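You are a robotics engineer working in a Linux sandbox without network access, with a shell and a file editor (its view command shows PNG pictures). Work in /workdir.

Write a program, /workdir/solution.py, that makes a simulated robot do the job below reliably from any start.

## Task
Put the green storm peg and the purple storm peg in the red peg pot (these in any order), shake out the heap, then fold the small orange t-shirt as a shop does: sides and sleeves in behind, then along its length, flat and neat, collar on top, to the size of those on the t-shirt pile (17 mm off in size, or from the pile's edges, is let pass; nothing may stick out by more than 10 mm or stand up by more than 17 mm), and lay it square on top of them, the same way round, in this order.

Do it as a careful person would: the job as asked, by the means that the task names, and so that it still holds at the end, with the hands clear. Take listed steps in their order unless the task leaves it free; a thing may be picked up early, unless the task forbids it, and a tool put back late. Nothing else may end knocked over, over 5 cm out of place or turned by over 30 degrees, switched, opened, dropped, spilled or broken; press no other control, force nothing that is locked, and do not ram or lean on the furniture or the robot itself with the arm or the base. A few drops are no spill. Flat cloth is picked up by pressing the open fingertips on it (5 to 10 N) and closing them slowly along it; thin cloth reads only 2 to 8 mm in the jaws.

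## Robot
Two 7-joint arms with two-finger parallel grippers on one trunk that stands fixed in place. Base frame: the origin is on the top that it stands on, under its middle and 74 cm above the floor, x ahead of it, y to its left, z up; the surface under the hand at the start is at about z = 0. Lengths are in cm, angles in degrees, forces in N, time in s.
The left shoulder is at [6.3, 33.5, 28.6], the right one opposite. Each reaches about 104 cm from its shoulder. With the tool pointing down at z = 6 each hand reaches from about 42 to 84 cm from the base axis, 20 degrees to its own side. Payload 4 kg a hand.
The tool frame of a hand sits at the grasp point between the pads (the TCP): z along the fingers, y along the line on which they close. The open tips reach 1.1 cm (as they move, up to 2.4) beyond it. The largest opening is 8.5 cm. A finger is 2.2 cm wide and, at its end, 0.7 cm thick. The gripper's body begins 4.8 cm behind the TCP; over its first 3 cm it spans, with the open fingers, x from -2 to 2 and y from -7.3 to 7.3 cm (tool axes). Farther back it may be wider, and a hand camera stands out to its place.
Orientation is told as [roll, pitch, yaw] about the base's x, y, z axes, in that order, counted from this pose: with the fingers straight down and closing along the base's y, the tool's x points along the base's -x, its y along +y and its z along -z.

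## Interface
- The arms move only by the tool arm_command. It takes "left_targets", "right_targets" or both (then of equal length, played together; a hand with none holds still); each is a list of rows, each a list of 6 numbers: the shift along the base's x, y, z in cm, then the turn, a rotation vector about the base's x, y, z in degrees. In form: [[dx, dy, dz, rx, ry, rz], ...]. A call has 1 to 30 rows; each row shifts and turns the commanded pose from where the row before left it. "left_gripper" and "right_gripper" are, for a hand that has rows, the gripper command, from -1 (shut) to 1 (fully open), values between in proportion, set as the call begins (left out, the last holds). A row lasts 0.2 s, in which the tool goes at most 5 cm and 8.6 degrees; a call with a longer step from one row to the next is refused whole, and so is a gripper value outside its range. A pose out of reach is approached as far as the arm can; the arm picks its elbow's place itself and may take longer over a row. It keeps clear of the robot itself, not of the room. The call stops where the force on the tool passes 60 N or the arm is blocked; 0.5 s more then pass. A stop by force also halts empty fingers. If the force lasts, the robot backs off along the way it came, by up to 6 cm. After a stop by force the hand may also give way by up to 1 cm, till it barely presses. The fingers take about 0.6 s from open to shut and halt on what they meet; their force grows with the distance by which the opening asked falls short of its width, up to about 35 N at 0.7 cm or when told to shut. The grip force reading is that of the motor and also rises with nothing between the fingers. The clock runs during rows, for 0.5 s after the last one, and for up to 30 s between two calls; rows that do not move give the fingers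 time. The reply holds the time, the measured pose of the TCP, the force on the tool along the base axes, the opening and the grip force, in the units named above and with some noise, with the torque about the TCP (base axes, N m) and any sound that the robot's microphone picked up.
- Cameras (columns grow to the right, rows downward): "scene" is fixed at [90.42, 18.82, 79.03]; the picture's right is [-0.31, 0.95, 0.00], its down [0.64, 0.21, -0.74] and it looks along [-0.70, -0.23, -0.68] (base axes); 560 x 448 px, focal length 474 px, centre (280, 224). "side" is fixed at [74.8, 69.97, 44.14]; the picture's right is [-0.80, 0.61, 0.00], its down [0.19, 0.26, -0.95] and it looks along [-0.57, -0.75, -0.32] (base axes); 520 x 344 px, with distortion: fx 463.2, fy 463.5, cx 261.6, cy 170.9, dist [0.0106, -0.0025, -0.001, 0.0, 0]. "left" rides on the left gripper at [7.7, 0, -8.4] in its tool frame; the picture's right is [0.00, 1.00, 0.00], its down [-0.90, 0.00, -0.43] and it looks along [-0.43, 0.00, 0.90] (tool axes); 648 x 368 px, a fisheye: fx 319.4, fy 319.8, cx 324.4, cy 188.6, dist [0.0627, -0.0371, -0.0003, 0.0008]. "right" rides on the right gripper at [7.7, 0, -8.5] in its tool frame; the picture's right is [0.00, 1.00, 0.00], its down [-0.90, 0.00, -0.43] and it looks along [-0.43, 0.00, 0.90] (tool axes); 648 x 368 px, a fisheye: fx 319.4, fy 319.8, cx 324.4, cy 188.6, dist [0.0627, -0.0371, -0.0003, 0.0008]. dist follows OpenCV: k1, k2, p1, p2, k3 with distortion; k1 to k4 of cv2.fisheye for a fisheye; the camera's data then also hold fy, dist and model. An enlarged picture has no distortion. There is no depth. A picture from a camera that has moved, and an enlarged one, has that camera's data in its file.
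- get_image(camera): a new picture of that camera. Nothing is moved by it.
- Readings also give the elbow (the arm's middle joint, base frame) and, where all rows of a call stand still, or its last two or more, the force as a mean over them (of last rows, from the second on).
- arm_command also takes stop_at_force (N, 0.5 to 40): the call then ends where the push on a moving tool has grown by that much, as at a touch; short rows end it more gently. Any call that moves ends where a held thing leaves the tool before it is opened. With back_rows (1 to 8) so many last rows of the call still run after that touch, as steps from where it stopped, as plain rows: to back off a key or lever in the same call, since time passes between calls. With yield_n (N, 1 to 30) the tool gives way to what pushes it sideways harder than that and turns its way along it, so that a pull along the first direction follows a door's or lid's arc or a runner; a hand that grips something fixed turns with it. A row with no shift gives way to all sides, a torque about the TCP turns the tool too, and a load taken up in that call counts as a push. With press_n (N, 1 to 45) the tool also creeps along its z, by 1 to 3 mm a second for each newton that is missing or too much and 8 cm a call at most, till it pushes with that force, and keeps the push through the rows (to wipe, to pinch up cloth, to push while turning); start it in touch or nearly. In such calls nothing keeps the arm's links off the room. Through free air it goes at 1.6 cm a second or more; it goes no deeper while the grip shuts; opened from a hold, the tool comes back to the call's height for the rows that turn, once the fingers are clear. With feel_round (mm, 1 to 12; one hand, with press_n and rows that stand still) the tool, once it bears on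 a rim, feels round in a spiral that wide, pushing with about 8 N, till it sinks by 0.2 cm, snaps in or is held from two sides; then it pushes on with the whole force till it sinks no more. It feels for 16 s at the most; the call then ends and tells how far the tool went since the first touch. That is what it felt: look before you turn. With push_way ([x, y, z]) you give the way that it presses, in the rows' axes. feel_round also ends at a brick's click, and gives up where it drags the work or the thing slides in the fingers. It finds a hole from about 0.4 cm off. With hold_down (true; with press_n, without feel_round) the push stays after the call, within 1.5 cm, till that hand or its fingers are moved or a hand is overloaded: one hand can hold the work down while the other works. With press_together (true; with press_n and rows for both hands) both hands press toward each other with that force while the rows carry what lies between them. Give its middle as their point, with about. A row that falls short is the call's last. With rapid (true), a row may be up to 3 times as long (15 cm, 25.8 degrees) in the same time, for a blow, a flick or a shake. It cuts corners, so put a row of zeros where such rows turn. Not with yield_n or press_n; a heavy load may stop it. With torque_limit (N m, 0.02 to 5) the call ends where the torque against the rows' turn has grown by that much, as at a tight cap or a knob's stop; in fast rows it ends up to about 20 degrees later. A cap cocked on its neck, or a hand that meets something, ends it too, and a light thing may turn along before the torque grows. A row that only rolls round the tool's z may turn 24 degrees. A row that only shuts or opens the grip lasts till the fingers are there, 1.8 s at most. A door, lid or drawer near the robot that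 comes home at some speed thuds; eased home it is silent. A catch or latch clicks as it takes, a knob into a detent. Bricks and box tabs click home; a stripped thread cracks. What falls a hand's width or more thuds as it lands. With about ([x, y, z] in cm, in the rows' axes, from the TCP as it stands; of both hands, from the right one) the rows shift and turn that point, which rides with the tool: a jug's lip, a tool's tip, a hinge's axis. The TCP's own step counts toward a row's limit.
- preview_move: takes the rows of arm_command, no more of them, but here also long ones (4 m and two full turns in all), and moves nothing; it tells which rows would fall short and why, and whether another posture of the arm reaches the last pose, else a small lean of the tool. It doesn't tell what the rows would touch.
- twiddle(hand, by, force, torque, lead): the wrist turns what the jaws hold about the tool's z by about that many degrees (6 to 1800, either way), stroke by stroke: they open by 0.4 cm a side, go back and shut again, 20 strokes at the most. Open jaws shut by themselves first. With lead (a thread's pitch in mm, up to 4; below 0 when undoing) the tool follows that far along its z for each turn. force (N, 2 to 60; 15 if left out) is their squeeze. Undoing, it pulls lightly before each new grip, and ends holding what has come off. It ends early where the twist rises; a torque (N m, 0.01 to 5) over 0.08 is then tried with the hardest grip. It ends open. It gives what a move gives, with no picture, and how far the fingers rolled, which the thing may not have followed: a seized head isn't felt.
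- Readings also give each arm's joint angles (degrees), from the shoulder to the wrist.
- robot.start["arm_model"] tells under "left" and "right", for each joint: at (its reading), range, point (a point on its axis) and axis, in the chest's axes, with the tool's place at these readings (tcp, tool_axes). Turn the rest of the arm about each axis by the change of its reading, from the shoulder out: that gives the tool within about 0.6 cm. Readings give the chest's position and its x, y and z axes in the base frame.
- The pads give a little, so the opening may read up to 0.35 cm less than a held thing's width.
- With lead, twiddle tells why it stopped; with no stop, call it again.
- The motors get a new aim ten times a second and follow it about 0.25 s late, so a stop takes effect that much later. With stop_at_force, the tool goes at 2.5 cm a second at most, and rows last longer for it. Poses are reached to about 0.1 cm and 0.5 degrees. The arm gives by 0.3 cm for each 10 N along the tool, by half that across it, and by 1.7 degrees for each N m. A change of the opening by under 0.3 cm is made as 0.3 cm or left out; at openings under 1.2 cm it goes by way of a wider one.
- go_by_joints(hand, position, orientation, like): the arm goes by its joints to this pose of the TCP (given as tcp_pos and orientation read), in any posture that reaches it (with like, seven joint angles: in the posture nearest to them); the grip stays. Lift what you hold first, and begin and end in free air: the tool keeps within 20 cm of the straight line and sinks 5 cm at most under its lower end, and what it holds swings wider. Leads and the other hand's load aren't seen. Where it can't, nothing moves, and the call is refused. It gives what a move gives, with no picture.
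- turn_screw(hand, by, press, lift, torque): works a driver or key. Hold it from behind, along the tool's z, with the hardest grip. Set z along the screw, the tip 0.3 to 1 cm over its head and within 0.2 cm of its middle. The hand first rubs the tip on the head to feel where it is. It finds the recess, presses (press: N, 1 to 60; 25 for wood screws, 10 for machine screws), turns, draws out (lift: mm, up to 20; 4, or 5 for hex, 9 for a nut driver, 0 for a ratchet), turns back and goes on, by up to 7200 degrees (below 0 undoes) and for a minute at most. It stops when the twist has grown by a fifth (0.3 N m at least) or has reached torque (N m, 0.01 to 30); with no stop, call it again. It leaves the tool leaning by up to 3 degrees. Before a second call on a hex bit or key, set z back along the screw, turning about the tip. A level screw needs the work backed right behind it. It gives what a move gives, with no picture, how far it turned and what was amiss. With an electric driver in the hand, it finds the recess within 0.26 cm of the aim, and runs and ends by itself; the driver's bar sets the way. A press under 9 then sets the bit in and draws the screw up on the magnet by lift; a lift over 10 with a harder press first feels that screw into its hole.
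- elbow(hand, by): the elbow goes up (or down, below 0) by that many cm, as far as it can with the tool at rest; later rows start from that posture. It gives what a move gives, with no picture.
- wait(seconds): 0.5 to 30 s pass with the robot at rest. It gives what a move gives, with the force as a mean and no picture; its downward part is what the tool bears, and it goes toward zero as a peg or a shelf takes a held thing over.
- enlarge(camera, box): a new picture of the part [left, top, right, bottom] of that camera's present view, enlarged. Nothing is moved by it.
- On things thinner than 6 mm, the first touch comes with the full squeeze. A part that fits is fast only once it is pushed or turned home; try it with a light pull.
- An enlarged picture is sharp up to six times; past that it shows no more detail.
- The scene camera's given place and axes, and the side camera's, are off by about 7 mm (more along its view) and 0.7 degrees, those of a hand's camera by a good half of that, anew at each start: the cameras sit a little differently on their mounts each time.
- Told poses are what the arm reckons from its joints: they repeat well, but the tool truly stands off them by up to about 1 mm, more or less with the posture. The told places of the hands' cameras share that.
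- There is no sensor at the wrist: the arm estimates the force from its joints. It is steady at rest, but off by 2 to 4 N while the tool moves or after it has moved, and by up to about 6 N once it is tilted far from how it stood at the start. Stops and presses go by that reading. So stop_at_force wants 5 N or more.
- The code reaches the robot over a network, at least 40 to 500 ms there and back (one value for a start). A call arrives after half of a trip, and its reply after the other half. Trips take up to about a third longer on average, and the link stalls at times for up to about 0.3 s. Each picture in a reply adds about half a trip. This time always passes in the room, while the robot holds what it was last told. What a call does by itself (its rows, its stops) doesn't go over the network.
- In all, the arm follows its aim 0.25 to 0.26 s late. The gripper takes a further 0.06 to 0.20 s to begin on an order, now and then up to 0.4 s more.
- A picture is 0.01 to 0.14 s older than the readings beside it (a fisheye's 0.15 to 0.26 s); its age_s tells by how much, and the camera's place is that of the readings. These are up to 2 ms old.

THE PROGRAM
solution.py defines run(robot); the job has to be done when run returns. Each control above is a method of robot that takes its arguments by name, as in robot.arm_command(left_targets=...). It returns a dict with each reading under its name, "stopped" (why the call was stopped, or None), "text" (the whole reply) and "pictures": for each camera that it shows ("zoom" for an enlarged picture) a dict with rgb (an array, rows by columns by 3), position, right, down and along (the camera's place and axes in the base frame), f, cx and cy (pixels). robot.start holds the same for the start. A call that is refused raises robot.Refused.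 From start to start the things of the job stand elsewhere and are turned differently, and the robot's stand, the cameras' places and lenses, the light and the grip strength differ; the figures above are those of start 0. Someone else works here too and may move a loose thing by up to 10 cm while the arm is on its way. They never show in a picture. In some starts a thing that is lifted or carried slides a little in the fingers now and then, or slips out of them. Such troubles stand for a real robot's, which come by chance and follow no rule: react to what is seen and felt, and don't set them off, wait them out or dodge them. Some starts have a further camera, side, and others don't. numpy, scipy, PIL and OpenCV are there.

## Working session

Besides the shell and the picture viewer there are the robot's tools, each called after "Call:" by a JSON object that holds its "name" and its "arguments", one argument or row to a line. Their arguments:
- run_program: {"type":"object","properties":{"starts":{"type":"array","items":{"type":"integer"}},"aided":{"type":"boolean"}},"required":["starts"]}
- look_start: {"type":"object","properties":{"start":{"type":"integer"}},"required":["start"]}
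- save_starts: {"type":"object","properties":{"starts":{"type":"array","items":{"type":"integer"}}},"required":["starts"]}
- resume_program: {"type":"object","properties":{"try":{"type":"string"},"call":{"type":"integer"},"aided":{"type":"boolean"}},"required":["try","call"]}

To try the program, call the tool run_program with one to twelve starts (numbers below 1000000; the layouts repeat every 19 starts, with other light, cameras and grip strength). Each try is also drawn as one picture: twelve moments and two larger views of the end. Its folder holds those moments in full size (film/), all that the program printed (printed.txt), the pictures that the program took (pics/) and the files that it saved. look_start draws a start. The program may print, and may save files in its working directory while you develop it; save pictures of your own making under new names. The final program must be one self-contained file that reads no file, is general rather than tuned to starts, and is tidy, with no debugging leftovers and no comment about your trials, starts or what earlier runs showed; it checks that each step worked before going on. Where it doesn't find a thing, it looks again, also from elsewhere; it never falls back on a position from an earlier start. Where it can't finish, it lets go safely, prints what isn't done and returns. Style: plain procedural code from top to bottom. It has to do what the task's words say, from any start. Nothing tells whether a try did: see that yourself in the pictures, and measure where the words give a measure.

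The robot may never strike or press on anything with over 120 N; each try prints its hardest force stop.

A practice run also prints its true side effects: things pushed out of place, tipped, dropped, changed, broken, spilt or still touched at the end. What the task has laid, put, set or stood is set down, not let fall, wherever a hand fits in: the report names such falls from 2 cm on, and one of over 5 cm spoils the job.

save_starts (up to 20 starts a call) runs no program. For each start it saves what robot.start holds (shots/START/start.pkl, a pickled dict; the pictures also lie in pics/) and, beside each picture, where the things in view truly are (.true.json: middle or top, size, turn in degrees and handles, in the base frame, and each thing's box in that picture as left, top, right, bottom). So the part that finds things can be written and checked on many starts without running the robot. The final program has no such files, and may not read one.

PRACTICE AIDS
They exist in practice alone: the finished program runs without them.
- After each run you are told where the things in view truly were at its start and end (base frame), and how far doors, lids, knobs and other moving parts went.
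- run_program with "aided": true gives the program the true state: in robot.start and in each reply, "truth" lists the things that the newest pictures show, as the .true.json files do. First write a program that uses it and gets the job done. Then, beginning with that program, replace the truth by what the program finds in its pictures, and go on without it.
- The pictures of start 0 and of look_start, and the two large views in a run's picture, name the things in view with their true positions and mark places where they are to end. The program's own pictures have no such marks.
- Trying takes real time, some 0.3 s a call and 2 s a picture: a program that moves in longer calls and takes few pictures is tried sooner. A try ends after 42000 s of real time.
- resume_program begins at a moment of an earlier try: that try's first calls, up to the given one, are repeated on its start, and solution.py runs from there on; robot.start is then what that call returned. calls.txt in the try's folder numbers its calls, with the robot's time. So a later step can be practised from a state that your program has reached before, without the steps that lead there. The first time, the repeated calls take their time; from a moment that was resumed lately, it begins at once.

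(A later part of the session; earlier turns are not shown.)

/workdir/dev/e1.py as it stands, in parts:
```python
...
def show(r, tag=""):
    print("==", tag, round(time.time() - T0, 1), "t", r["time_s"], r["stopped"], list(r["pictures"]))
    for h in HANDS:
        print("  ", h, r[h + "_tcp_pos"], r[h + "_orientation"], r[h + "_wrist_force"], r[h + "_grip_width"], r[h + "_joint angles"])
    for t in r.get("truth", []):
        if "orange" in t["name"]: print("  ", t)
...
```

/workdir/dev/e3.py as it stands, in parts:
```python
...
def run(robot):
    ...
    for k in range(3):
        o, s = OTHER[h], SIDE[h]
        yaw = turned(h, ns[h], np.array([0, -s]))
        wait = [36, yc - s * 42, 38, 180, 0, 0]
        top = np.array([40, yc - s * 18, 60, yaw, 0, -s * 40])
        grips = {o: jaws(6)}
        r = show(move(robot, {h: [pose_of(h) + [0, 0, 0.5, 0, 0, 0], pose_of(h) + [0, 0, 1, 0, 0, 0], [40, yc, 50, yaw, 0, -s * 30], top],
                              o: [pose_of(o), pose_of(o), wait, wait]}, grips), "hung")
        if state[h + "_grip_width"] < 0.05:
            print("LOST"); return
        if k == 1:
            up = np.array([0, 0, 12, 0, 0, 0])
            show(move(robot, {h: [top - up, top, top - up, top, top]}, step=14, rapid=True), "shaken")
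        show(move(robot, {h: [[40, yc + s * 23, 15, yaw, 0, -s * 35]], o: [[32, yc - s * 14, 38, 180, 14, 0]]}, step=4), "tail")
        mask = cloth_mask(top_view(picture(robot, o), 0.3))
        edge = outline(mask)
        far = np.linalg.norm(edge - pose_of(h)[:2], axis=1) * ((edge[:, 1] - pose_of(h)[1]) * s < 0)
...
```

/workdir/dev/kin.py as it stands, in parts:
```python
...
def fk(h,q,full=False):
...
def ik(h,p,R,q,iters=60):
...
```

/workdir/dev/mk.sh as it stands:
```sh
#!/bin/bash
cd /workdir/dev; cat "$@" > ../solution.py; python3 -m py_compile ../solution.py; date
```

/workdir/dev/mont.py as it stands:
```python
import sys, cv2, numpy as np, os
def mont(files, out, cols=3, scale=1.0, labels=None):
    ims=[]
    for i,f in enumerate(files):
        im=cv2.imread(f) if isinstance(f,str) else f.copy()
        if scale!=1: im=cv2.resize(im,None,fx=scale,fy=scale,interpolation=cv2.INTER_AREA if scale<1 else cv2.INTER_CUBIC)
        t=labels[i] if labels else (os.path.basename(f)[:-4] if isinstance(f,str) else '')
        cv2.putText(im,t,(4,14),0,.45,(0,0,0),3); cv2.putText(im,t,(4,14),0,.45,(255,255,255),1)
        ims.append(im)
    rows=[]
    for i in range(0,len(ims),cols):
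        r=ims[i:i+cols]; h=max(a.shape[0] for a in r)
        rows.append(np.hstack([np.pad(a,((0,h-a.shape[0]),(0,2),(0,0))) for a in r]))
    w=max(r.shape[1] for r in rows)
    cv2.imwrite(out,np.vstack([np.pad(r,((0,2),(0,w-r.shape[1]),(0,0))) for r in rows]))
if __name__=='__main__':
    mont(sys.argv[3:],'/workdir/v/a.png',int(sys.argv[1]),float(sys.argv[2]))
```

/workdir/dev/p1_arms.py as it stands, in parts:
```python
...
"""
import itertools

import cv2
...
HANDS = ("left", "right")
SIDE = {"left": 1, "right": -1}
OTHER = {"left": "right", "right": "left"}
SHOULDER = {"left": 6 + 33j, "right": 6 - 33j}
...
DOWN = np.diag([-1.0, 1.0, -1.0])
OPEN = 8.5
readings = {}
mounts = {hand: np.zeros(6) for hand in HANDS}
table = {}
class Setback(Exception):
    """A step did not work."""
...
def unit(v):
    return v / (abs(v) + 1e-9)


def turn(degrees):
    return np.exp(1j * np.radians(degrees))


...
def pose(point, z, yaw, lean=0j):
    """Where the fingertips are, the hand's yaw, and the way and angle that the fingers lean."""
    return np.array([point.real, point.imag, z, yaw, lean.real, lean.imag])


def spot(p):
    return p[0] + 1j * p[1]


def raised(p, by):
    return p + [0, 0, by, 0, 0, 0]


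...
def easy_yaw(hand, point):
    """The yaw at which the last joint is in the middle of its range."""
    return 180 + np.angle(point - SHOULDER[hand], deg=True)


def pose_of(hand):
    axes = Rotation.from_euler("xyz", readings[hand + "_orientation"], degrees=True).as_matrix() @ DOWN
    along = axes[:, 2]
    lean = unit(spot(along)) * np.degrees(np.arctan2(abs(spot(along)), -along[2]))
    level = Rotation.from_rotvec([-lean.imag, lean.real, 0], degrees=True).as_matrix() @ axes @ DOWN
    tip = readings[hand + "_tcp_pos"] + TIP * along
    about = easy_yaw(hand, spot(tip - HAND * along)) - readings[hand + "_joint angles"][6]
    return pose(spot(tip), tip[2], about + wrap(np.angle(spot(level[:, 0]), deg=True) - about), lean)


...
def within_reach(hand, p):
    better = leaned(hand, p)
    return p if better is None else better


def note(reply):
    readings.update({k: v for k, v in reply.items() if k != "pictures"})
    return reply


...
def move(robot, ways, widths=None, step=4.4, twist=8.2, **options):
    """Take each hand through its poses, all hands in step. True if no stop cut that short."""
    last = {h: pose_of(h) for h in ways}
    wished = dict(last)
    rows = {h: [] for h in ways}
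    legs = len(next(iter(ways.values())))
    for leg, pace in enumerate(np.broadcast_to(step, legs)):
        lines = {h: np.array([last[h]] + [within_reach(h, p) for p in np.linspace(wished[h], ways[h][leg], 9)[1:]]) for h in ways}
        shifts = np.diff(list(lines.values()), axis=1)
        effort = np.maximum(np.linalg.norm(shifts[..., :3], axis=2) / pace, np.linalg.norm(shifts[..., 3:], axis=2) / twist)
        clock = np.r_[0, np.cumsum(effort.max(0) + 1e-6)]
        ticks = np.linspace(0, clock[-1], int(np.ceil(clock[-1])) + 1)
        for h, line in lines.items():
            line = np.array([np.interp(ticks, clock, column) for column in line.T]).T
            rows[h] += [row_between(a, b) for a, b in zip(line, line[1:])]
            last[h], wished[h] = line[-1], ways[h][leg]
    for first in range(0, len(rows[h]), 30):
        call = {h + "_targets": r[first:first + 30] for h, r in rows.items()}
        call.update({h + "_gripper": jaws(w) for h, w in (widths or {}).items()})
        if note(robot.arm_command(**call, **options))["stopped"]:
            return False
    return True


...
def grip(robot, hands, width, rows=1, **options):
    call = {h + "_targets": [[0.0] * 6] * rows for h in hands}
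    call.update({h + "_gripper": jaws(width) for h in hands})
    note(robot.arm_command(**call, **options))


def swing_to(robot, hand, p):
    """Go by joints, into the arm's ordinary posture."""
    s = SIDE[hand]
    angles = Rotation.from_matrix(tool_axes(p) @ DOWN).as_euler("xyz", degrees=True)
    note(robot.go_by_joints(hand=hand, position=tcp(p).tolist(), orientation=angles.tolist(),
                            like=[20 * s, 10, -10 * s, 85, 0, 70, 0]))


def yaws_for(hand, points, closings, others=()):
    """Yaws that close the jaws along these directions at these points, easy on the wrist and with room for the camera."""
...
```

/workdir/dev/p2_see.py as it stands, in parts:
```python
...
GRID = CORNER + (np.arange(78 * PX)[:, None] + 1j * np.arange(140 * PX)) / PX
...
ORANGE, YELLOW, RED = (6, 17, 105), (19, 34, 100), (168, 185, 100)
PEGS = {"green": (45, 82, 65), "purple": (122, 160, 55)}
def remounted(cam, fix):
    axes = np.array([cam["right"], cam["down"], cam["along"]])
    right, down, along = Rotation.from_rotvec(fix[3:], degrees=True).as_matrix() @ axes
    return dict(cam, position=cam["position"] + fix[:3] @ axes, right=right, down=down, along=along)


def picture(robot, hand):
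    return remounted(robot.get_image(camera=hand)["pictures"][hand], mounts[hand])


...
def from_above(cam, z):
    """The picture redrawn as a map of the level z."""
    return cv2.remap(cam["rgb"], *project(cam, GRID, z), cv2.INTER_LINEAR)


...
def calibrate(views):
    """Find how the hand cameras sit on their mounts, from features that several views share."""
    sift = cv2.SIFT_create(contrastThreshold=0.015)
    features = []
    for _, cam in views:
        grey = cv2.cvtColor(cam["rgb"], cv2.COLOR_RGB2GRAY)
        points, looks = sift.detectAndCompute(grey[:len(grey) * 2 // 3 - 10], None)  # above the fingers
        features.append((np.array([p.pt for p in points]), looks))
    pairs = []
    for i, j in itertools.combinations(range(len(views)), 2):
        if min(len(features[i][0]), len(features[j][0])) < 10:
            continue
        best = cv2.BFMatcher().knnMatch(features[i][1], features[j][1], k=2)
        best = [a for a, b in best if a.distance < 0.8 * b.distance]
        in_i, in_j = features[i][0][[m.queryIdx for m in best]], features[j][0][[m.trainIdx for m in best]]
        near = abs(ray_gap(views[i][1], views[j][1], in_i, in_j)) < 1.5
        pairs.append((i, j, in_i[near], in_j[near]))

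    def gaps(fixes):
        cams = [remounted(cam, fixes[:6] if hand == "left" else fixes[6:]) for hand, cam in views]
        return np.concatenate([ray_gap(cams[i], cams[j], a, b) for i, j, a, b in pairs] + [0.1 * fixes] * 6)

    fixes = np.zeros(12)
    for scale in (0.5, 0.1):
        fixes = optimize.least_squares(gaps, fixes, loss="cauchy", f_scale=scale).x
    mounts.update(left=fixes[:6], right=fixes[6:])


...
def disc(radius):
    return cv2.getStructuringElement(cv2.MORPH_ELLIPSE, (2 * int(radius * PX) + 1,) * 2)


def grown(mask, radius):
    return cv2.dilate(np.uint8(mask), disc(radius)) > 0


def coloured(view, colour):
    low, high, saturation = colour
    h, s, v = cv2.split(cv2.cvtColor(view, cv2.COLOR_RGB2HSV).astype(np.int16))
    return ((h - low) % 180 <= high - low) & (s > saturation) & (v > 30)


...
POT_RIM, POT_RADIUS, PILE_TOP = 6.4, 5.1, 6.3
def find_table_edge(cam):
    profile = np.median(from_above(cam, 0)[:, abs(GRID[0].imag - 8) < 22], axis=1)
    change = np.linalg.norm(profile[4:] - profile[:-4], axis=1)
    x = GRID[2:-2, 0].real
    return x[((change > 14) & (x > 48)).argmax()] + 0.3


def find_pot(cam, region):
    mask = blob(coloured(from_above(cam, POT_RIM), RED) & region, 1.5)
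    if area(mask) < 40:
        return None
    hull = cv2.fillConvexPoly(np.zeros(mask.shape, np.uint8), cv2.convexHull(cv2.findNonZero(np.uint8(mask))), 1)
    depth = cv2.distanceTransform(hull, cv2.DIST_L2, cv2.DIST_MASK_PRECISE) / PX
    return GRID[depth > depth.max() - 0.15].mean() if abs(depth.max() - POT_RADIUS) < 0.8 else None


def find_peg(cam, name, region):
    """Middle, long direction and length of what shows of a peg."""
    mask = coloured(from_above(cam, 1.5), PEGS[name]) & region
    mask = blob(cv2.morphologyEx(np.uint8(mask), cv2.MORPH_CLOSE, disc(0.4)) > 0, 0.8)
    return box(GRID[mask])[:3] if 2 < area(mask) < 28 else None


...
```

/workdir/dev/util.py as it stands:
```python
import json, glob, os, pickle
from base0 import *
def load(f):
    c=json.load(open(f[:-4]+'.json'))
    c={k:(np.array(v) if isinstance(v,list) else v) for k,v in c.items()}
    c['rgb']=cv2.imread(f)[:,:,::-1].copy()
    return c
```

```bash
cd /workdir/dev; python3 - <<'E'
s=open('p2_see.py').read()
s=s.replace('''def find_pot(''','''def find_tray_side(cam, pot):
    """How far to the left the pot and what it stands on reach."""
    view = from_above(cam, 0.8)
    tint = cv2.GaussianBlur(cv2.cvtColor(view, cv2.COLOR_RGB2LAB), (5, 5), 0)[..., 1:].astype(float)
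    near = (abs(GRID - pot) < 30) & (GRID.real > 13) & (GRID.real < table["edge"] - 1) & ~grown(coloured(view, ORANGE), 1)
    bare = np.median(tint[near & (GRID.imag > pot.imag)], axis=0)
    labels, _ = ndimage.label(cv2.morphologyEx(np.uint8(near & (np.linalg.norm(tint - bare, axis=-1) > 7)), cv2.MORPH_OPEN, disc(0.6)))
    tray = np.isin(labels, labels[abs(GRID - pot) < POT_RADIUS]) & (labels > 0)
    return np.max(GRID[tray].imag, initial=pot.imag + POT_RADIUS)


def find_pot(''')
open('p2_see.py','w').write(s)
E
cat > p3_pegs.py <<'E'
# ---------------------------------------------------------------- looking round

def glance(robot, goals):
    """Bring empty hands to rest at these poses."""
    move(robot, {h: [p, p, p] for h, p in goals.items()}, {h: OPEN for h in goals}, step=8, twist=15, rapid=True)


def survey(robot):
    swing_to(robot, "left", pose(40 + 35j, 38, 150))
    swing_to(robot, "right", pose(40 - 25j, 38, 210))
    views = []
    for left, right in ((pose(35 + 45j, 30, 110, 10j), pose(32 - 22j, 30, 260, -10j)),
                        (pose(45 + 35j, 33, 220, 10), pose(45 - 5j, 33, 130)),
                        (pose(40 + 12j, 30, 90, -5j), pose(42 - 30j, 36, 170, -12)),
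                        (pose(32 + 22j, 48, 180, 14), pose(32 - 15j, 48, 180, 14))):
        glance(robot, {"left": left, "right": right})
        views += [(h, picture(robot, h)) for h in HANDS]
    calibrate(views)
    table["edge"] = max(find_table_edge(remounted(cam, mounts[h])) for h, cam in views[-2:])


def search(robot, finder, colour, z, name):
    """Look for a thing on the table with both hands; what both see in the same place is not on the floor."""
    for shift in (0, 6 - 14j, 4 + 14j, -4 - 6j):
        glance(robot, {"left": pose(32 + 22j + shift, 48, 180, 14), "right": pose(32 - 15j + shift, 48, 180, 14)})
        cams = [picture(robot, h) for h in HANDS]
        both = np.logical_and(*[grown(coloured(from_above(cam, z), colour), 1.5) for cam in cams])
        region = grown(both & (GRID.real < table["edge"] + 2), 3)
        if both.any():
            cams.sort(key=lambda cam: abs(spot(cam["position"]) - GRID[both].mean()))
        for cam in cams:
            found = finder(cam, region)
            if found is not None:
                return found
    raise Setback(f"the {name} was not found")


def around(point, radius=16):
    return (abs(GRID - point) < radius) & (GRID.real < table["edge"] + 2)


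def hover(robot, hand, finder, point, pose_over):
    """Hold a hand over a thing and look, until the thing is found where it was expected."""
    for _ in range(4):
        above = pose_over(point)
        if not move(robot, {hand: [above, above, above]}):
            break
        found = finder(picture(robot, hand), around(point))
        if found is None:
            break
        point, before = np.ravel(found)[0], point
        if abs(point - before) < 1.5:
            return found
    raise Setback("a thing is not where it was seen")


# ---------------------------------------------------------------- pegs

def holds_peg(hand):
    return 0.9 < readings[hand + "_grip_width"] < 3.2


def pot_peg(robot, name):
    """Take one peg and set it down in the pot."""
    def peg_finder(cam, region):
        return find_peg(cam, name, region)

    def peg_finder_away(cam, region):
        return find_peg(cam, name, region & ~(coloured(from_above(cam, 1.5), ORANGE)))

    pot = search(robot, find_pot, RED, POT_RIM, "pot")
    hand = "right" if pot.imag < 10 else "left"
    peg = pot if name in table.get("potted", ()) else search(robot, peg_finder, PEGS[name], 1.5, name + " peg")[0]
    glance(robot, {OTHER[hand]: pose(36 + 36j * SIDE[OTHER[hand]], 40, 180)})
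    peg, along, _ = hover(robot, hand, peg_finder, peg, lambda p: pose(p, 20, easy_yaw(hand, p)))

    # The hand leans as it will have to over the pot, so that the peg comes down level.
    in_pot = within_reach(hand, pose(pot, 0.8, easy_yaw(hand, pot)))
    yaw = yaws_for(hand, [peg], [1j * along])[0]
    at_peg = pose(peg, 0.7, yaw, spot(in_pot[4:]) * turn(yaw - in_pot[3]))
    move(robot, {hand: [raised(at_peg, 14), raised(at_peg, 14)]}, {hand: 4.0})
    again = peg_finder(picture(robot, hand), around(peg))
    if again is None or abs(again[0] - peg) > 0.8:
        raise Setback("the peg has moved")
    at_peg[2] += 1.1 * np.sin(np.radians(abs(spot(at_peg[4:]))))
    move(robot, {hand: [raised(at_peg, 4)]})
    move(robot, {hand: [at_peg]}, step=1, stop_at_force=8)
    grip(robot, [hand], 1.0)
    if not (holds_peg(hand) and move(robot, {hand: [raised(at_peg, 9)]}, step=3) and holds_peg(hand)):
        raise Setback("the peg is not in the jaws")

    pot = hover(robot, hand, find_pot, pot, lambda p: pose(p + 4 * unit(p - SHOULDER[hand]), 17, easy_yaw(hand, p)))
    in_pot = pose(pot, 0.8, easy_yaw(hand, pot), spot(in_pot[4:]))
    if not (holds_peg(hand) and move(robot, {hand: [raised(in_pot, 9), raised(in_pot, 6.5)]}, step=3)):
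        raise Setback("the peg was lost on the way")
    move(robot, {hand: [in_pot]}, step=0.5, stop_at_force=7)
    if pose_of(hand)[2] > 4.2:
        move(robot, {hand: [raised(in_pot, 9), raised(at_peg, 9), raised(at_peg, 0.3)]}, step=3)
        raise Setback("the peg met the pot's rim")
    grip(robot, [hand], 3.0)
    above = pose(pot + 2 * unit(pot - SHOULDER[hand]), 22, easy_yaw(hand, pot))
    move(robot, {hand: [raised(in_pot, 10), above, above, above]}, step=3)
    cam = picture(robot, hand)
    if find_peg(cam, name, around(pot, POT_RADIUS)) is None:
        raise Setback("the peg is not in the pot")
    table["pot"] = pot


def let_go(robot):
    """Open both hands a little and lift them clear."""
    grip(robot, HANDS, 3.5)
    move(robot, {h: [raised(pose_of(h), max(0, 16 - pose_of(h)[2]))] for h in HANDS}, step=3)


E
sed -i '/def peg_finder_away/,+2d; s/peg = pot if name in table.get("potted", ()) else search/peg = search/' p3_pegs.py
cat > dbg.py <<'E'
import time, os, builtins, traceback
T0 = time.time()
START = int(os.getcwd().split("start")[-1].split("_")[0]) if "start" in os.getcwd() else 0
def print(*a):
    with open('log.txt', 'a') as f: builtins.print(*[np.round(x, 1) if isinstance(x, (float, complex, np.ndarray)) else x for x in a], file=f)
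def truth(name):
    for t in readings.get("truth", []):
        if name in t["name"]: return t
class Logged:
    def __init__(s, r): s.r, s.start, s.Refused, s.n = r, r.start, r.Refused, 0
    def __getattr__(s, name):
        def call(**k):
            import inspect
            r = getattr(s.r, name)(**k); s.n += 1
            who = "/".join(f"{f.function}" for f in inspect.stack(0)[1:5][::-1] if f.function not in ("run", "<module>", "<listcomp>", "main"))
            if name in ("get_image", "enlarge"):
                if "truth" in r: readings["truth"] = r["truth"]
                t = truth("orange")
                print(s.n, who, k["camera"], *([] if not t else ["own", t["own_corners"], "neck", t["neck"], "open", t["lies_open"], "top", t["top_z"], {a: b for a, b in t.items() if a not in ("own_corners", "neck", "lies_open", "top_z", "name", "box", "centre")}]))
                return r
            note(r)
            odd = [l[:150] for l in r["text"].split("\n") if any(w in l for w in ("reach", "sound", "short", "meet"))]
            hs = [h for h in HANDS if h + "_targets" in k or k.get("hand") == h]
            print(s.n, who, "t", r["time_s"], "real", round(time.time() - T0), r["stopped"] or "", odd or "", *[
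                f'{h[0].upper()}{np.round(pose_of(h), 1).tolist()} w{r[h + "_grip_width"]} F{np.round(r[h + "_wrist_force"]).astype(int).tolist()} q{np.round(r[h + "_joint angles"]).astype(int).tolist()}'.replace(", ", ",").replace(".0,", ",") for h in hs])
            return r
        return call
E
cat > r_pegs.py <<'E'
def run(robot):
    robot = Logged(robot)
    note(robot.start)
    survey(robot)
    print(mounts, table)
    for name in PEGS:
        for _ in range(2):
            try:
                pot_peg(robot, name)
                break
            except Setback as e:
                print("SETBACK", e)
                let_go(robot)
    pile = search(robot, find_pile, YELLOW, PILE_TOP, "pile")
    print("pile", *pile, truth("yellow"))
    print("pot", table.get("pot"), truth("pot"))
    print("tray", find_tray_side(picture(robot, "right"), table["pot"]), truth("tray"))
E
cat > fake.py <<'E'
"""kinematic stand-in for the robot: catches programming errors and unreachable poses before a slow run"""
from kin import *
from util import load
import json, glob, sys
class Fake:
    class Refused(Exception): pass
    def __init__(s,i,pics):
        s.start=pickle.load(open(f'/workdir/shots/{i}/start.pkl','rb')); s.t=0; s.pics=pics
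        s.q={h:np.array(s.start[h+'_joint angles']) for h in HANDS}; s.w={h:8.5 for h in HANDS}
    def reply(s,text=''):
        r={'stopped':None,'text':text,'time_s':round(s.t,1),'pictures':{}}
        for h in HANDS:
            p,R=fk(h,s.q[h])
            r[h+'_tcp_pos']=list(p); r[h+'_orientation']=list(Rotation.from_matrix(R@DOWN).as_euler('xyz',degrees=True))
            r[h+'_wrist_force']=[0,0,0]; r[h+'_grip_width']=round(s.w[h],1); r[h+'_joint angles']=list(s.q[h]); r[h+'_grasp_force']=0
        return r
    def go_by_joints(s,hand,position,orientation,like):
        json.dumps([position,orientation,like])
        s.q[hand],e=ik(hand,np.array(position),Rotation.from_euler('xyz',orientation,degrees=True).as_matrix()@DOWN,like); s.t+=6
        return s.reply()
    def arm_command(s,**k):
        json.dumps(k); text=''; n=0
        for h in HANDS:
            rows=k.get(h+'_targets')
            if rows is None:
                assert h+'_gripper' not in k
                continue
            assert 1<=len(rows)<=30 and n in (0,len(rows)); n=len(rows)
            if h+'_gripper' in k: s.w[h]=max(.3,(k[h+'_gripper']+1)*4.25)
            p,R=fk(h,s.q[h]); m=3 if k.get('rapid') else 1; worst=0; t=''
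            for r in rows:
                assert np.linalg.norm(r[:3])<=5*m and np.linalg.norm(r[3:])<=8.6*m, r
                p=p+r[:3]; R=Rotation.from_rotvec(r[3:],degrees=True).as_matrix()@R
                s.q[h],e=ik(h,p,R,s.q[h]); 
                if e>max(.3,worst): worst=e; t=f'{h} short {e:.1f} at {np.round(p)} q {np.round(s.q[h])}\n'
            text+=t
        s.t+=n*.2+.7
        return s.reply(text)
    def get_image(s,camera):
        s.t+=.6
        return {'stopped':None,'text':'','pictures':{camera:s.pics(camera)}}
    def wait(s,seconds): s.t+=seconds; return s.reply()
E
./mk.sh p1_arms.py p2_see.py p3_pegs.py dbg.py r_pegs.py; cat > f1.py <<'E'
from fake import *
sys.path.insert(0,'/workdir'); import solution as S
S.calibrate=lambda v:None
if os.path.exists('log.txt'): os.remove('log.txt')
S.run(Fake(6,lambda c:load('../runs/004_start6/pics/'+('006_right' if c=='right' else '007_left')+'.png')))
E
sed -i 's/^import json, glob, sys/import json, glob, sys, os/' fake.py; python3 f1.py; cut -c1-260 log.txt | sed -n 1,45p; tail -4 log.txt
```

```text
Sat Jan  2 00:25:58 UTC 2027
1 survey/swing_to t 6 real 0   L[40,35,38,150,-0,-0.0] w8.5 F[0,0,0] q[-1,4,3,85,0,91,34]
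2 survey/swing_to t 12 real 0   R[40,-25,38,210,0,0.0] w8.5 F[0,0,0] q[2,5,-12,84,1,91,16]
3 survey/glance/move t 13.9 real 0   L[35,45,30,110,-0,10.0] w8.5 F[0,0,0] q[-6,-1,6,106,10,74,79] R[32,-22,30,260,-0,-10.0] w8.5 F[0,0,0] q[10,1,-23,103,9,81,45]
4 survey/picture left
5 survey/picture right
6 survey/glance/move t 18.0 real 0   L[45,35,33,220,10,-0.0] w8.5 F[0,0,0] q[-1,3,3,96,-1,71,-36] R[45,-5,33,130,0,0.0] w8.5 F[0,0,0] q[30,24,-9,68,4,88,-89]
7 survey/picture left
8 survey/picture right
9 survey/glance/move t 22.1 real 0   L[40,12,30,90,0,-5.0] w8.5 F[0,0,0] q[12,12,-20,91,0,75,59] R[42,-30,36,170,-12,0.0] w8.5 F[0,0,0] q[-3,16,-10,75,1,101,-17]
10 survey/picture left
11 survey/picture right
12 survey/glance/move t 25.8 real 0   L[32,22,48,180,14,-0.0] w8.5 F[0,0,0] q[7,-12,-16,82,2,97,-23] R[32,-15,48,180,14,0.0] w8.5 F[0,0,0] q[13,-6,-26,77,6,97,-38]
13 survey/picture left
14 survey/picture right
{'left': array([0., 0., 0., 0., 0., 0.]), 'right': array([0., 0., 0., 0., 0., 0.])} {'edge': np.float64(53.3)}
15 pot_peg/search/glance/move t 28.3 real 0   L[32,22,48,180,14,-0.0] w8.5 F[0,0,0] q[7,-12,-16,82,2,97,-23] R[32,-15,48,180,14,0.0] w8.5 F[0,0,0] q[13,-6,-26,77,6,97,-38]
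16 pot_peg/search/picture left
17 pot_peg/search/picture right
18 pot_peg/search/glance/move t 30.8 real 0   L[32,22,48,180,14,-0.0] w8.5 F[0,0,0] q[7,-12,-16,82,2,97,-23] R[32,-15,48,180,14,0.0] w8.5 F[0,0,0] q[13,-6,-26,77,6,97,-38]
19 pot_peg/search/picture left
20 pot_peg/search/picture right
21 pot_peg/glance/move t 33.7 real 0   L[36,36,40,180,0,-0.0] w8.5 F[0,0,0] q[-1,-2,5,87,0,95,6]
22 pot_peg/hover/move t 37.6 real 0   R[36.5,39.3,20,247.1,7.8,18.4] w8.5 F[0,0,0] q[58,62,-42,31,40,74,-11]
23 pot_peg/hover/picture right
24 pot_peg/move t 40.3 real 0   R[36.8,39.4,14.7,205.4,-4.3,22.2] w4.0 F[0,0,0] q[51,67,-44,32,29,69,-46]
25 pot_peg/picture right
26 pot_peg/move t 42.2 real 1   R[36.8,39.4,5.1,205.4,-5.4,19.5] w4.0 F[0,0,0] q[52,74,-43,32,30,65,-45]
27 pot_peg/move t 43.7 real 1   R[36.8,39.4,1.1,205.4,-5.8,18.6] w4.0 F[0,0,0] q[52,78,-42,31,30,63,-44]
28 pot_peg/grip t 44.6 real 1   R[36.8,39.4,1.1,205.4,-5.8,18.6] w1.0 F[0,0,0] q[52,78,-42,31,30,63,-44]
29 pot_peg/move t 46.1 real 1   R[36.8,39.4,10.1,205.4,-5,20.4] w1.0 F[0,0,0] q[52,71,-43,31,29,68,-45]
30 pot_peg/hover/move t 50.6 real 1   R[25.3,-33.4,17,178.9,0,0.0] w1.0 F[0,0,0] q[-55,-9,-45,135,-8,51,14]
31 pot_peg/hover/picture right
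32 pot_peg/move t 52.7 real 1   R[21.2,-33.3,7.3,178.9,-19,0.4] w1.0 F[0,0,0] q[-37,28,-47,137,24,45,-31]
33 pot_peg/move t 56.2 real 1   R[21.2,-33.3,0.8,178.9,-19,0.4] w1.0 F[0,0,0] q[-26,39,-33,140,38,31,-43]
34 pot_peg/grip t 57.1 real 1   R[21.2,-33.3,0.8,178.9,-19,0.4] w3.0 F[0,0,0] q[-26,39,-33,140,38,31,-43]
35 pot_peg/move t 59.8 real 1   R[23.2,-33.3,22,178.9,0,0.0] w3.0 F[0,0,0] q[-65,-23,-41,130,-16,68,31]
36 pot_peg/picture right
SETBACK the peg is not in the pot
37 let_go/grip t 61.3 real 1   L[36,36,40,180,0,-0.0] w3.5 F[0,0,0] q[-1,-2,5,87,0,95,6] R[23.2,-33.3,22,178.9,0,0.0] w3.5 F[0,0,0] q[-65,-23,-41,130,-16,68,31]
38 let_go/move t 62.2 real 1   L[36,36,40,180,0,-0.0] w3.5 F[0,0,0] q[-1,-2,5,87,0,95,6] R[23.2,-33.3,22,178.9,0,0.0] w3.5 F[0,0,0] q[-65,-23,-41,130,-16,68,31]
39 pot_peg/search/glance/move t 64.3 real 1   L[32,22,48,180,14,-0.0] w8.5 F[0,0,0] q[9,-12,-15,82,3,97,-23] R[32,-15,48,180,14,0.0] w8.5 F[0,0,0] q[-68,-32,-51,77,-30,107,6]
40 pot_peg/search/picture left
41 pot_peg/search/picture right
42 pot_peg/search/glance/move t 66.8 real 1   L[32,22,48,180,14,-0.0] w8.5 F[0,0,0] q[9,-12,-15,82,3,97,-23] R[32,-15,48,180,14,0.0] w8.5 F[0,0,0] q[-68,-32,-51,77,-30,107,6]
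43 pot_peg/search/picture left
113 search/picture right
pile (32.8+43.3j) (-0.9-0.4j) 22.0 18.2 None
pot None None
114 picture rightTraceback (most recent call last):
  File "/workdir/dev/f1.py", line 5, in <module>
    S.run(Fake(6,lambda c:load('../runs/004_start6/pics/'+('006_right' if c=='right' else '007_left')+'.png')))
    ~~~~~^^^^^^^^^^^^^^^^^^^^^^^^^^^^^^^^^^^^^^^^^^^^^^^^^^^^^^^^^^^^^^^^^^^^^^^^^^^^^^^^^^^^^^^^^^^^^^^^^^^^^^
  File "/workdir/solution.py", line 556, in run
    print("tray", find_tray_side(picture(robot, "right"), table["pot"]), truth("tray"))
                                                          ~~~~~^^^^^^^
KeyError: 'pot'
```

```bash
cd /workdir/dev; python3 - <<'E'
s=open('p3_pegs.py').read()
a=s.index('def search('); b=s.index('def around(')
s=s[:a]+'''def take_stock(robot, wanted):
    """Find things on the table with both hands' cameras; what both see in the same place is not on the floor."""
    things = {"pile": (find_pile, YELLOW, PILE_TOP), "pot": (find_pot, RED, POT_RIM)}
    things.update({name: (partial(find_peg, name), colour, 1.5) for name, colour in PEGS.items()})
    for name in wanted:
        table.pop(name, None)
    for shift in (0, 6 - 14j, 4 + 14j, -4 - 6j):
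        glance(robot, {"left": pose(32 + 22j + shift, 48, 180, 14), "right": pose(32 - 15j + shift, 48, 180, 14)})
        cams = [picture(robot, h) for h in HANDS]
        for name in wanted:
            finder, colour, z = things[name]
            both = np.logical_and(*[grown(coloured(from_above(cam, z), colour), 1.5) for cam in cams]) & around(0, np.inf)
            if name in PEGS and "pile" in table:
                both &= ~around(table["pile"][0], 20)
            for cam in sorted(cams, key=lambda cam: -abs(GRID[both] - spot(cam["position"])).sum()):
                found = finder(cam, grown(both, 3))
                if found is not None:
                    table[name] = found
        if all(name in table for name in wanted):
            return
    raise Setback("not found: " + ", ".join(name for name in wanted if name not in table))


'''+s[b:]
a=s.index('    def peg_finder('); b=s.index('    glance(robot, {OTHER')
s=s[:a]+'''    peg_finder = partial(find_peg, name)
    take_stock(robot, ("pile", "pot", name))
    pot, peg = table["pot"], table[name][0]
    hand = "right" if pot.imag < 10 else "left"
'''+s[b:]
s=s.replace("find_peg(cam, name, around(pot, POT_RADIUS))","peg_finder(cam, around(pot, POT_RADIUS))")
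open('p3_pegs.py','w').write(s)
s=open('p2_see.py').read().replace("def find_peg(cam, name, region)","def find_peg(name, cam, region)")
open('p2_see.py','w').write(s)
s=open('p1_arms.py').read().replace("import itertools\n","from functools import partial\nfrom itertools import combinations\n")
open('p1_arms.py','w').write(s)
s=open('p2_see.py').read().replace("itertools.comb","comb")
open('p2_see.py','w').write(s)
s=open('r_pegs.py').read().replace('pile = search(robot, find_pile, YELLOW, PILE_TOP, "pile")','take_stock(robot, ("pile","pot")); pile = table["pile"]')
open('r_pegs.py','w').write(s)
E
./mk.sh p1_arms.py p2_see.py p3_pegs.py dbg.py r_pegs.py; python3 f1.py; cut -c1-200 log.txt | sed -n 19,36p; tail -4 log.txt
```

```text
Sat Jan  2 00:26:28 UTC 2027
18 pot_peg/glance/move t 31.2 real 1   L[36,36,40,180,0,-0.0] w8.5 F[0,0,0] q[-1,-2,5,87,0,95,6]
19 pot_peg/hover/move t 33.9 real 1   R[37.3,-31.3,20,183,0,0.0] w8.5 F[0,0,0] q[-1,7,-4,116,1,57,0]
20 pot_peg/hover/picture right
21 pot_peg/move t 37.4 real 1   R[37.3,-31.3,14.7,104,-4.6,18.4] w4.0 F[0,0,0] q[-8,18,8,118,-23,57,-45]
22 pot_peg/picture right
23 pot_peg/move t 39.3 real 1   R[37.3,-31.3,5.1,104,-4.6,18.4] w4.0 F[0,0,0] q[-11,31,5,124,-31,40,-34]
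24 pot_peg/move t 41.0 real 1   R[37.3,-31.3,1.1,104,-4.6,18.4] w4.0 F[0,0,0] q[-13,37,2,125,-34,33,-29]
25 pot_peg/grip t 41.9 real 1   R[37.3,-31.3,1.1,104,-4.6,18.4] w1.0 F[0,0,0] q[-13,37,2,125,-34,33,-29]
26 pot_peg/move t 43.2 real 1   R[37.3,-31.3,10.1,104,-4.6,18.4] w1.0 F[0,0,0] q[-9,24,8,121,-26,49,-40]
27 pot_peg/hover/move t 46.3 real 1   R[25.2,-33.4,17,178.9,-0,-0.0] w1.0 F[0,0,0] q[-4,-7,-2,136,0,50,1]
28 pot_peg/hover/picture right
29 pot_peg/move t 48.4 real 1   R[21.2,-33.3,7.3,178.9,-19,0.4] w1.0 F[0,0,0] q[-3,20,-2,138,1,40,-1]
30 pot_peg/move t 51.9 real 1   R[21.2,-33.3,0.8,178.9,-19,0.4] w1.0 F[0,0,0] q[-2,34,-1,141,2,24,-1]
31 pot_peg/grip t 52.8 real 1   R[21.2,-33.3,0.8,178.9,-19,0.4] w3.0 F[0,0,0] q[-2,34,-1,141,2,24,-1]
32 pot_peg/move t 55.5 real 1   R[23.2,-33.3,22,178.9,0,0.0] w3.0 F[0,0,0] q[-4,-15,-2,131,-1,64,1]
33 pot_peg/picture right
SETBACK the peg is not in the pot
34 let_go/grip t 57.0 real 1   L[36,36,40,180,0,-0.0] w3.5 F[0,0,0] q[-1,-2,5,87,0,95,6] R[23.2,-33.3,22,178.9,0,0.0] w3.5 F[0,0,0] q[-4,-15,-2,131,-1,64,1]
pile (32.8+43.3j) (-0.9-0.4j) 22.0 18.2 None
pot (21.3-33.3j) None
102 picture right
tray -25.4 None
```

Call:
{"name": "run_program", "arguments": {
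  "starts": [6,10,15,4,0,13],
  "aided": true
}}

```text
start 6: the program ran to its end; ended at 100 s after 71 calls; force stops 0; side effects: storm peg green was dropped, not set down; storm peg purple was dropped, not set down; green storm peg was let fall 15 cm into its place; purple storm peg was let fall 13 cm into its place; picture: runs/006_start6/film.png
truly, at the start (base frame, cm): green storm peg middle [37.5, -32.2, 1.2], turned -78.0 degrees; red peg pot middle [21.3, -33.8, 3.4], turned -174.0 degrees; purple storm peg middle [31.5, -32.8, 1.2], turned -92.0 degrees; small orange t-shirt middle [29.2, -1.8, 3.0], its own corners (two of the hem, then the upper outer ends) [[30.0, -8.9, 0.2], [29.4, -3.4, 0.1], [39.4, 1.8, 0.1], [21.7, -7.8, 0.1]], the middle of its top edge [31.9, 6.8, 0.4], 20% lying open; peg tray middle [28.0, -33.1, 0.6], turned 96.0 degrees
truly, at the end (base frame, cm): green storm peg middle [21.6, -32.1, 1.6], turned -18.0 degrees; red peg pot middle [21.3, -33.9, 3.4], turned -174.0 degrees; purple storm peg middle [21.3, -35.9, 4.1], turned 31.0 degrees; small orange t-shirt middle [29.2, -1.8, 3.0], its own corners (two of the hem, then the upper outer ends) [[30.0, -8.9, 0.2], [29.4, -3.4, 0.1], [39.4, 1.8, 0.1], [21.7, -7.8, 0.1]], the middle of its top edge [31.9, 6.8, 0.4], 20% lying open

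start 10: the program ran to its end; ended at 111 s after 70 calls; force stops 0; side effects: storm peg green was dropped, not set down; storm peg purple was dropped, not set down; green storm peg was let fall 15 cm into its place; purple storm peg was let fall 14 cm into its place; picture: runs/006_start10/film.png
truly, at the start (base frame, cm): green storm peg middle [38.3, -36.5, 1.2], turned -95.0 degrees; red peg pot middle [22.3, -33.4, 3.4], turned 169.0 degrees; purple storm peg middle [32.4, -35.4, 1.2], turned -109.0 degrees; small orange t-shirt middle [31.8, -8.6, 3.0], its own corners (two of the hem, then the upper outer ends) [[31.0, -1.5, 0.2], [31.6, -7.0, 0.1], [21.6, -12.2, 0.1], [39.3, -2.6, 0.1]], the middle of its top edge [29.1, -17.2, 0.4], 20% lying open; peg tray middle [29.0, -34.7, 0.6], turned 79.0 degrees
truly, at the end (base frame, cm): green storm peg middle [22.5, -32.6, 1.6], turned -47.0 degrees; red peg pot middle [22.1, -33.5, 3.4], turned 169.0 degrees; purple storm peg middle [20.1, -33.4, 2.6], turned 79.0 degrees; small orange t-shirt middle [31.8, -8.6, 3.0], its own corners (two of the hem, then the upper outer ends) [[31.0, -1.5, 0.2], [31.6, -7.0, 0.1], [21.6, -12.2, 0.1], [39.3, -2.6, 0.1]], the middle of its top edge [29.1, -17.2, 0.4], 20% lying open

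start 15: the program ran to its end; ended at 100 s after 73 calls; force stops 0; side effects: storm peg green was dropped, not set down; storm peg purple was dropped, not set down; green storm peg was let fall 13 cm into its place; purple storm peg was let fall 12 cm into its place; picture: runs/006_start15/film.png
truly, at the start (base frame, cm): green storm peg middle [43.2, -25.4, 1.2], turned -104.0 degrees; red peg pot middle [27.9, -19.8, 3.4], turned 160.0 degrees; purple storm peg middle [37.5, -23.4, 1.2], turned -118.0 degrees; small orange t-shirt middle [36.8, 1.4, 3.0], its own corners (two of the hem, then the upper outer ends) [[36.0, 8.5, 0.2], [36.6, 3.0, 0.1], [26.6, -2.2, 0.1], [44.3, 7.4, 0.1]], the middle of its top edge [34.1, -7.2, 0.4], 20% lying open; peg tray middle [34.3, -22.1, 0.6], turned 70.0 degrees; folded yellow t-shirt middle [34.5, 49.5, 5.2], turned 98.0 degrees; folded green t-shirt middle [35.1, 49.5, 3.1], turned 99.0 degrees
truly, at the end (base frame, cm): green storm peg middle [28.2, -20.4, 1.6], turned 45.0 degrees; red peg pot middle [27.7, -19.8, 3.4], turned 160.0 degrees; purple storm peg middle [25.7, -19.6, 5.3], turned -50.0 degrees; small orange t-shirt middle [36.8, 1.4, 3.0], its own corners (two of the hem, then the upper outer ends) [[36.0, 8.5, 0.2], [36.6, 3.0, 0.1], [26.6, -2.2, 0.1], [44.3, 7.4, 0.1]], the middle of its top edge [34.1, -7.2, 0.4], 20% lying open

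start 4: the program ran to its end; ended at 153 s after 91 calls; force stops 0; side effects: storm peg purple was dropped, not set down; storm peg green was dropped, not set down; green storm peg was let fall 15 cm into its place; purple storm peg was let fall 15 cm into its place; picture: runs/006_start4/film.png
truly, at the start (base frame, cm): green storm peg middle [37.7, -28.4, 1.2], turned -75.0 degrees; red peg pot middle [21.6, -30.9, 3.4], turned -171.0 degrees; purple storm peg middle [31.8, -29.3, 1.2], turned -89.0 degrees; small orange t-shirt middle [29.2, -6.9, 3.0], its own corners (two of the hem, then the upper outer ends) [[30.0, -13.9, 0.2], [29.4, -8.4, 0.1], [39.4, -3.2, 0.1], [21.7, -12.8, 0.1]], the middle of its top edge [31.9, 1.8, 0.4], 20% lying open; peg tray middle [28.3, -29.9, 0.6], turned 99.0 degrees
truly, at the end (base frame, cm): green storm peg middle [20.6, -30.9, 1.6], turned -12.0 degrees; red peg pot middle [21.2, -29.9, 3.4], turned -170.0 degrees; purple storm peg middle [20.5, -28.2, 1.6], turned 10.0 degrees; small orange t-shirt middle [29.2, -6.9, 3.0], its own corners (two of the hem, then the upper outer ends) [[30.0, -13.9, 0.2], [29.4, -8.4, 0.1], [39.4, -3.2, 0.1], [21.7, -12.8, 0.1]], the middle of its top edge [31.9, 1.8, 0.4], 20% lying open

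start 0: the program crashed; ended at 132 s after 89 calls; force stops 0; side effects: none; picture: runs/006_start0/film.png
truly, at the start (base frame, cm): green storm peg middle [48.3, -31.7, 1.2], turned -92.0 degrees; red peg pot middle [32.2, -29.5, 3.4], turned 172.0 degrees; purple storm peg middle [42.4, -30.9, 1.2], turned -106.0 degrees; small orange t-shirt middle [36.8, -3.6, 3.0], its own corners (two of the hem, then the upper outer ends) [[36.0, 3.5, 0.2], [36.6, -2.0, 0.1], [26.6, -7.2, 0.1], [44.3, 2.4, 0.1]], the middle of its top edge [34.1, -12.2, 0.4], 20% lying open; peg tray middle [38.9, -30.4, 0.6], turned 82.0 degrees
truly, at the end (base frame, cm): green storm peg middle [48.3, -31.7, 1.2], turned -92.0 degrees; red peg pot middle [32.2, -29.5, 3.4], turned 172.0 degrees; purple storm peg middle [42.4, -30.9, 1.2], turned -106.0 degrees; small orange t-shirt middle [36.8, -3.6, 3.0], its own corners (two of the hem, then the upper outer ends) [[36.0, 3.5, 0.2], [36.6, -2.0, 0.1], [26.6, -7.2, 0.1], [44.3, 2.4, 0.1]], the middle of its top edge [34.1, -12.2, 0.4], 20% lying open; peg tray middle [38.9, -30.4, 0.6], turned 82.0 degrees
Traceback (most recent call last):
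  File "solution.py", line 559, in run
    take_stock(robot, ("pile","pot")); pile = table["pile"]
    ~~~~~~~~~~^^^^^^^^^^^^^^^^^^^^^^^
  File "solution.py", line 444, in take_stock
    raise Setback("not found: " + ", ".join(name for name in wanted if name not in table))
<run_path>.Setback: not found: pile

start 13: the program ran to its end; ended at 111 s after 85 calls; force stops 0; side effects: storm peg purple was dropped, not set down; storm peg green was dropped, not set down; green storm peg was let fall 16 cm into its place; purple storm peg was let fall 14 cm into its place; picture: runs/006_start13/film.png
truly, at the start (base frame, cm): green storm peg middle [39.4, -27.9, 1.2], turned -99.0 degrees; red peg pot middle [23.6, -23.6, 3.4], turned 165.0 degrees; purple storm peg middle [33.6, -26.3, 1.2], turned -113.0 degrees; small orange t-shirt middle [31.8, 1.4, 3.0], its own corners (two of the hem, then the upper outer ends) [[31.0, 8.5, 0.2], [31.6, 3.0, 0.1], [21.6, -2.2, 0.1], [39.3, 7.4, 0.1]], the middle of its top edge [29.1, -7.2, 0.4], 20% lying open; peg tray middle [30.2, -25.4, 0.6], turned 75.0 degrees
truly, at the end (base frame, cm): green storm peg middle [23.4, -24.2, 1.6], turned 102.0 degrees; red peg pot middle [23.5, -24.8, 3.4], turned 164.0 degrees; purple storm peg middle [30.2, -11.5, 0.8], turned -143.0 degrees; small orange t-shirt middle [31.8, 1.4, 3.0], its own corners (two of the hem, then the upper outer ends) [[31.0, 8.5, 0.2], [31.6, 3.0, 0.1], [21.6, -2.2, 0.1], [39.3, 7.4, 0.1]], the middle of its top edge [29.1, -7.2, 0.4], 20% lying open
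```

```bash
cd /workdir/runs; sed 's/ own .*//' 006_start15/log.txt | cut -c1-200 | sed -n 15,45p; grep -h SETBACK 006*/log.txt | sort | uniq -c; cd ../dev; python3 mont.py 3 0.8 $(ls ../runs/006_start15/pics/*right.png | sed -n 7,12p) $(ls ../runs/006_start0/pics/*t.png | sed -n 9,11p)
```

```text
{'left': array([-0.16272789,  0.20075933, -0.57602756,  0.08921508,  0.30740667,
        0.0404901 ]), 'right': array([-0.00461032,  0.4841841 ,  0.48275866,  0.86427609,  0.46489291,
        0.20563505])} {'edge': np.float64(58.1)}
15 pot_peg/take_stock/glance/move t 28.4 real 30   L[32.1,21.9,48,180.1,13.7,-0.1] w8.52 F[-2,-1,0] q[6,-12,-17,82,2,97,-22] R[32,-15,48,180.1,13.8,-0.1] w8.52 F[1,0,-1] q[69,-7,20,78,13,99,-46]
16 pot_peg/take_stock/picture left
17 pot_peg/take_stock/picture right
18 pot_peg/glance/move t 30.7 real 33   L[36,36,39.9,179.8,0.1,0.2] w8.52 F[-2,-1,-1] q[-3,-2,3,87,0,94,6]
19 pot_peg/hover/move t 33.3 real 35   R[43.2,-25.2,20,191.7,-0.1,-0.0] w8.52 F[0,-1,-1] q[45,18,43,107,-14,61,15]
20 pot_peg/hover/picture right
21 pot_peg/move t 36.1 real 39   R[43.1,-25.5,14.7,258.4,-0.1,-0.3] w4.0 F[0,-1,0] q[31,20,26,112,-11,51,79]
22 pot_peg/picture right
23 pot_peg/move t 37.6 real 41   R[43,-25.5,4.6,258.8,-0.1,0.2] w4.0 F[1,0,-1] q[26,32,20,119,-20,33,87]
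24 pot_peg/move t 39.8 real 43   R[43.1,-25.5,0.7,258.8,-0.1,0.2] w4.0 F[1,-2,0] q[23,37,16,120,-23,26,90]
25 pot_peg/grip t 41.0 real 44   R[43.1,-25.5,0.8,258.8,0,0.2] w1.85 F[1,-2,0] q[23,36,16,120,-23,26,90]
26 pot_peg/move t 42.3 real 46   R[43.2,-25.5,9.7,258.8,-0.1,0.0] w1.85 F[1,0,0] q[30,26,25,116,-16,42,84]
27 pot_peg/hover/move t 44.6 real 49   R[31.4,-17.5,16.9,211.3,-0.1,-0.3] w1.79 F[1,0,0] q[89,13,68,123,-15,53,20]
28 pot_peg/hover/picture right
SETBACK a thing is not where it was seen
29 let_go/grip t 46.0 real 51   L[36,36,39.9,179.8,0.1,0.2] w3.48 F[-2,-1,-1] q[-3,-2,3,87,0,94,6] R[31.4,-17.5,16.9,211.3,-0,-0.4] w3.48 F[2,0,0] q[89,13,68,123,-15,53,20]
30 let_go/move t 46.8 real 51   L[36,36,39.9,179.8,0.1,0.2] w3.48 F[-2,-1,-1] q[-3,-2,3,87,0,94,6] R[31.4,-17.5,16.9,211.3,-0,-0.4] w3.48 F[2,0,0] q[89,13,68,123,-15,53,20]
31 pot_peg/take_stock/glance/move t 49.7 real 54   L[32,22,48.1,180.3,13.9,0.1] w8.52 F[-2,0,-1] q[6,-12,-17,82,2,97,-23] R[32.1,-15,48,179.9,14.3,0.3] w8.52 F[0,-1,-1] q[100,-11,42,79,20,100,-54]
32 pot_peg/take_stock/picture left
33 pot_peg/take_stock/picture right
34 pot_peg/glance/move t 51.9 real 57   L[36.1,36,39.9,179.7,0.2,-0.3] w8.52 F[-2,-1,-1] q[-2,-2,4,87,0,94,7]
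35 pot_peg/hover/move t 54.3 real 59   R[27.7,-20.5,20.1,209.7,0,-0.1] w8.52 F[1,0,0] q[115,-15,73,126,16,59,-21]
36 pot_peg/hover/picture right
37 pot_peg/move t 56.3 real 61   R[27.6,-20.6,14.6,217,-0.2,-0.0] w4.04 F[0,0,0] q[136,-15,98,133,21,47,-16]
38 pot_peg/picture right
39 pot_peg/move t 57.7 real 63   R[27.6,-20.7,4.7,216.9,-0.1,-0.2] w4.04 F[1,0,-1] q[169,-29,132,142,51,27,-44]
40 pot_peg/move t 59.6 real 65 stopped in row 4 (right hand): the force on the tool changed by as much as was asked; the commanded pose now lies on the row's line, as far along as the tool got  R[27.7
41 pot_peg/grip t 61.0 real 67   R[27.6,-20.7,2.6,216.9,-0.4,-0.0] w0.85 F[2,-2,10] q[171,-34,135,143,64,26,-56]
     14 SETBACK a thing is not where it was seen
      1 SETBACK not found: green
      3 SETBACK not found: pile
      3 SETBACK the peg has moved
      1 SETBACK the peg is not in the jaws
      1 SETBACK the peg met the pot's rim
```

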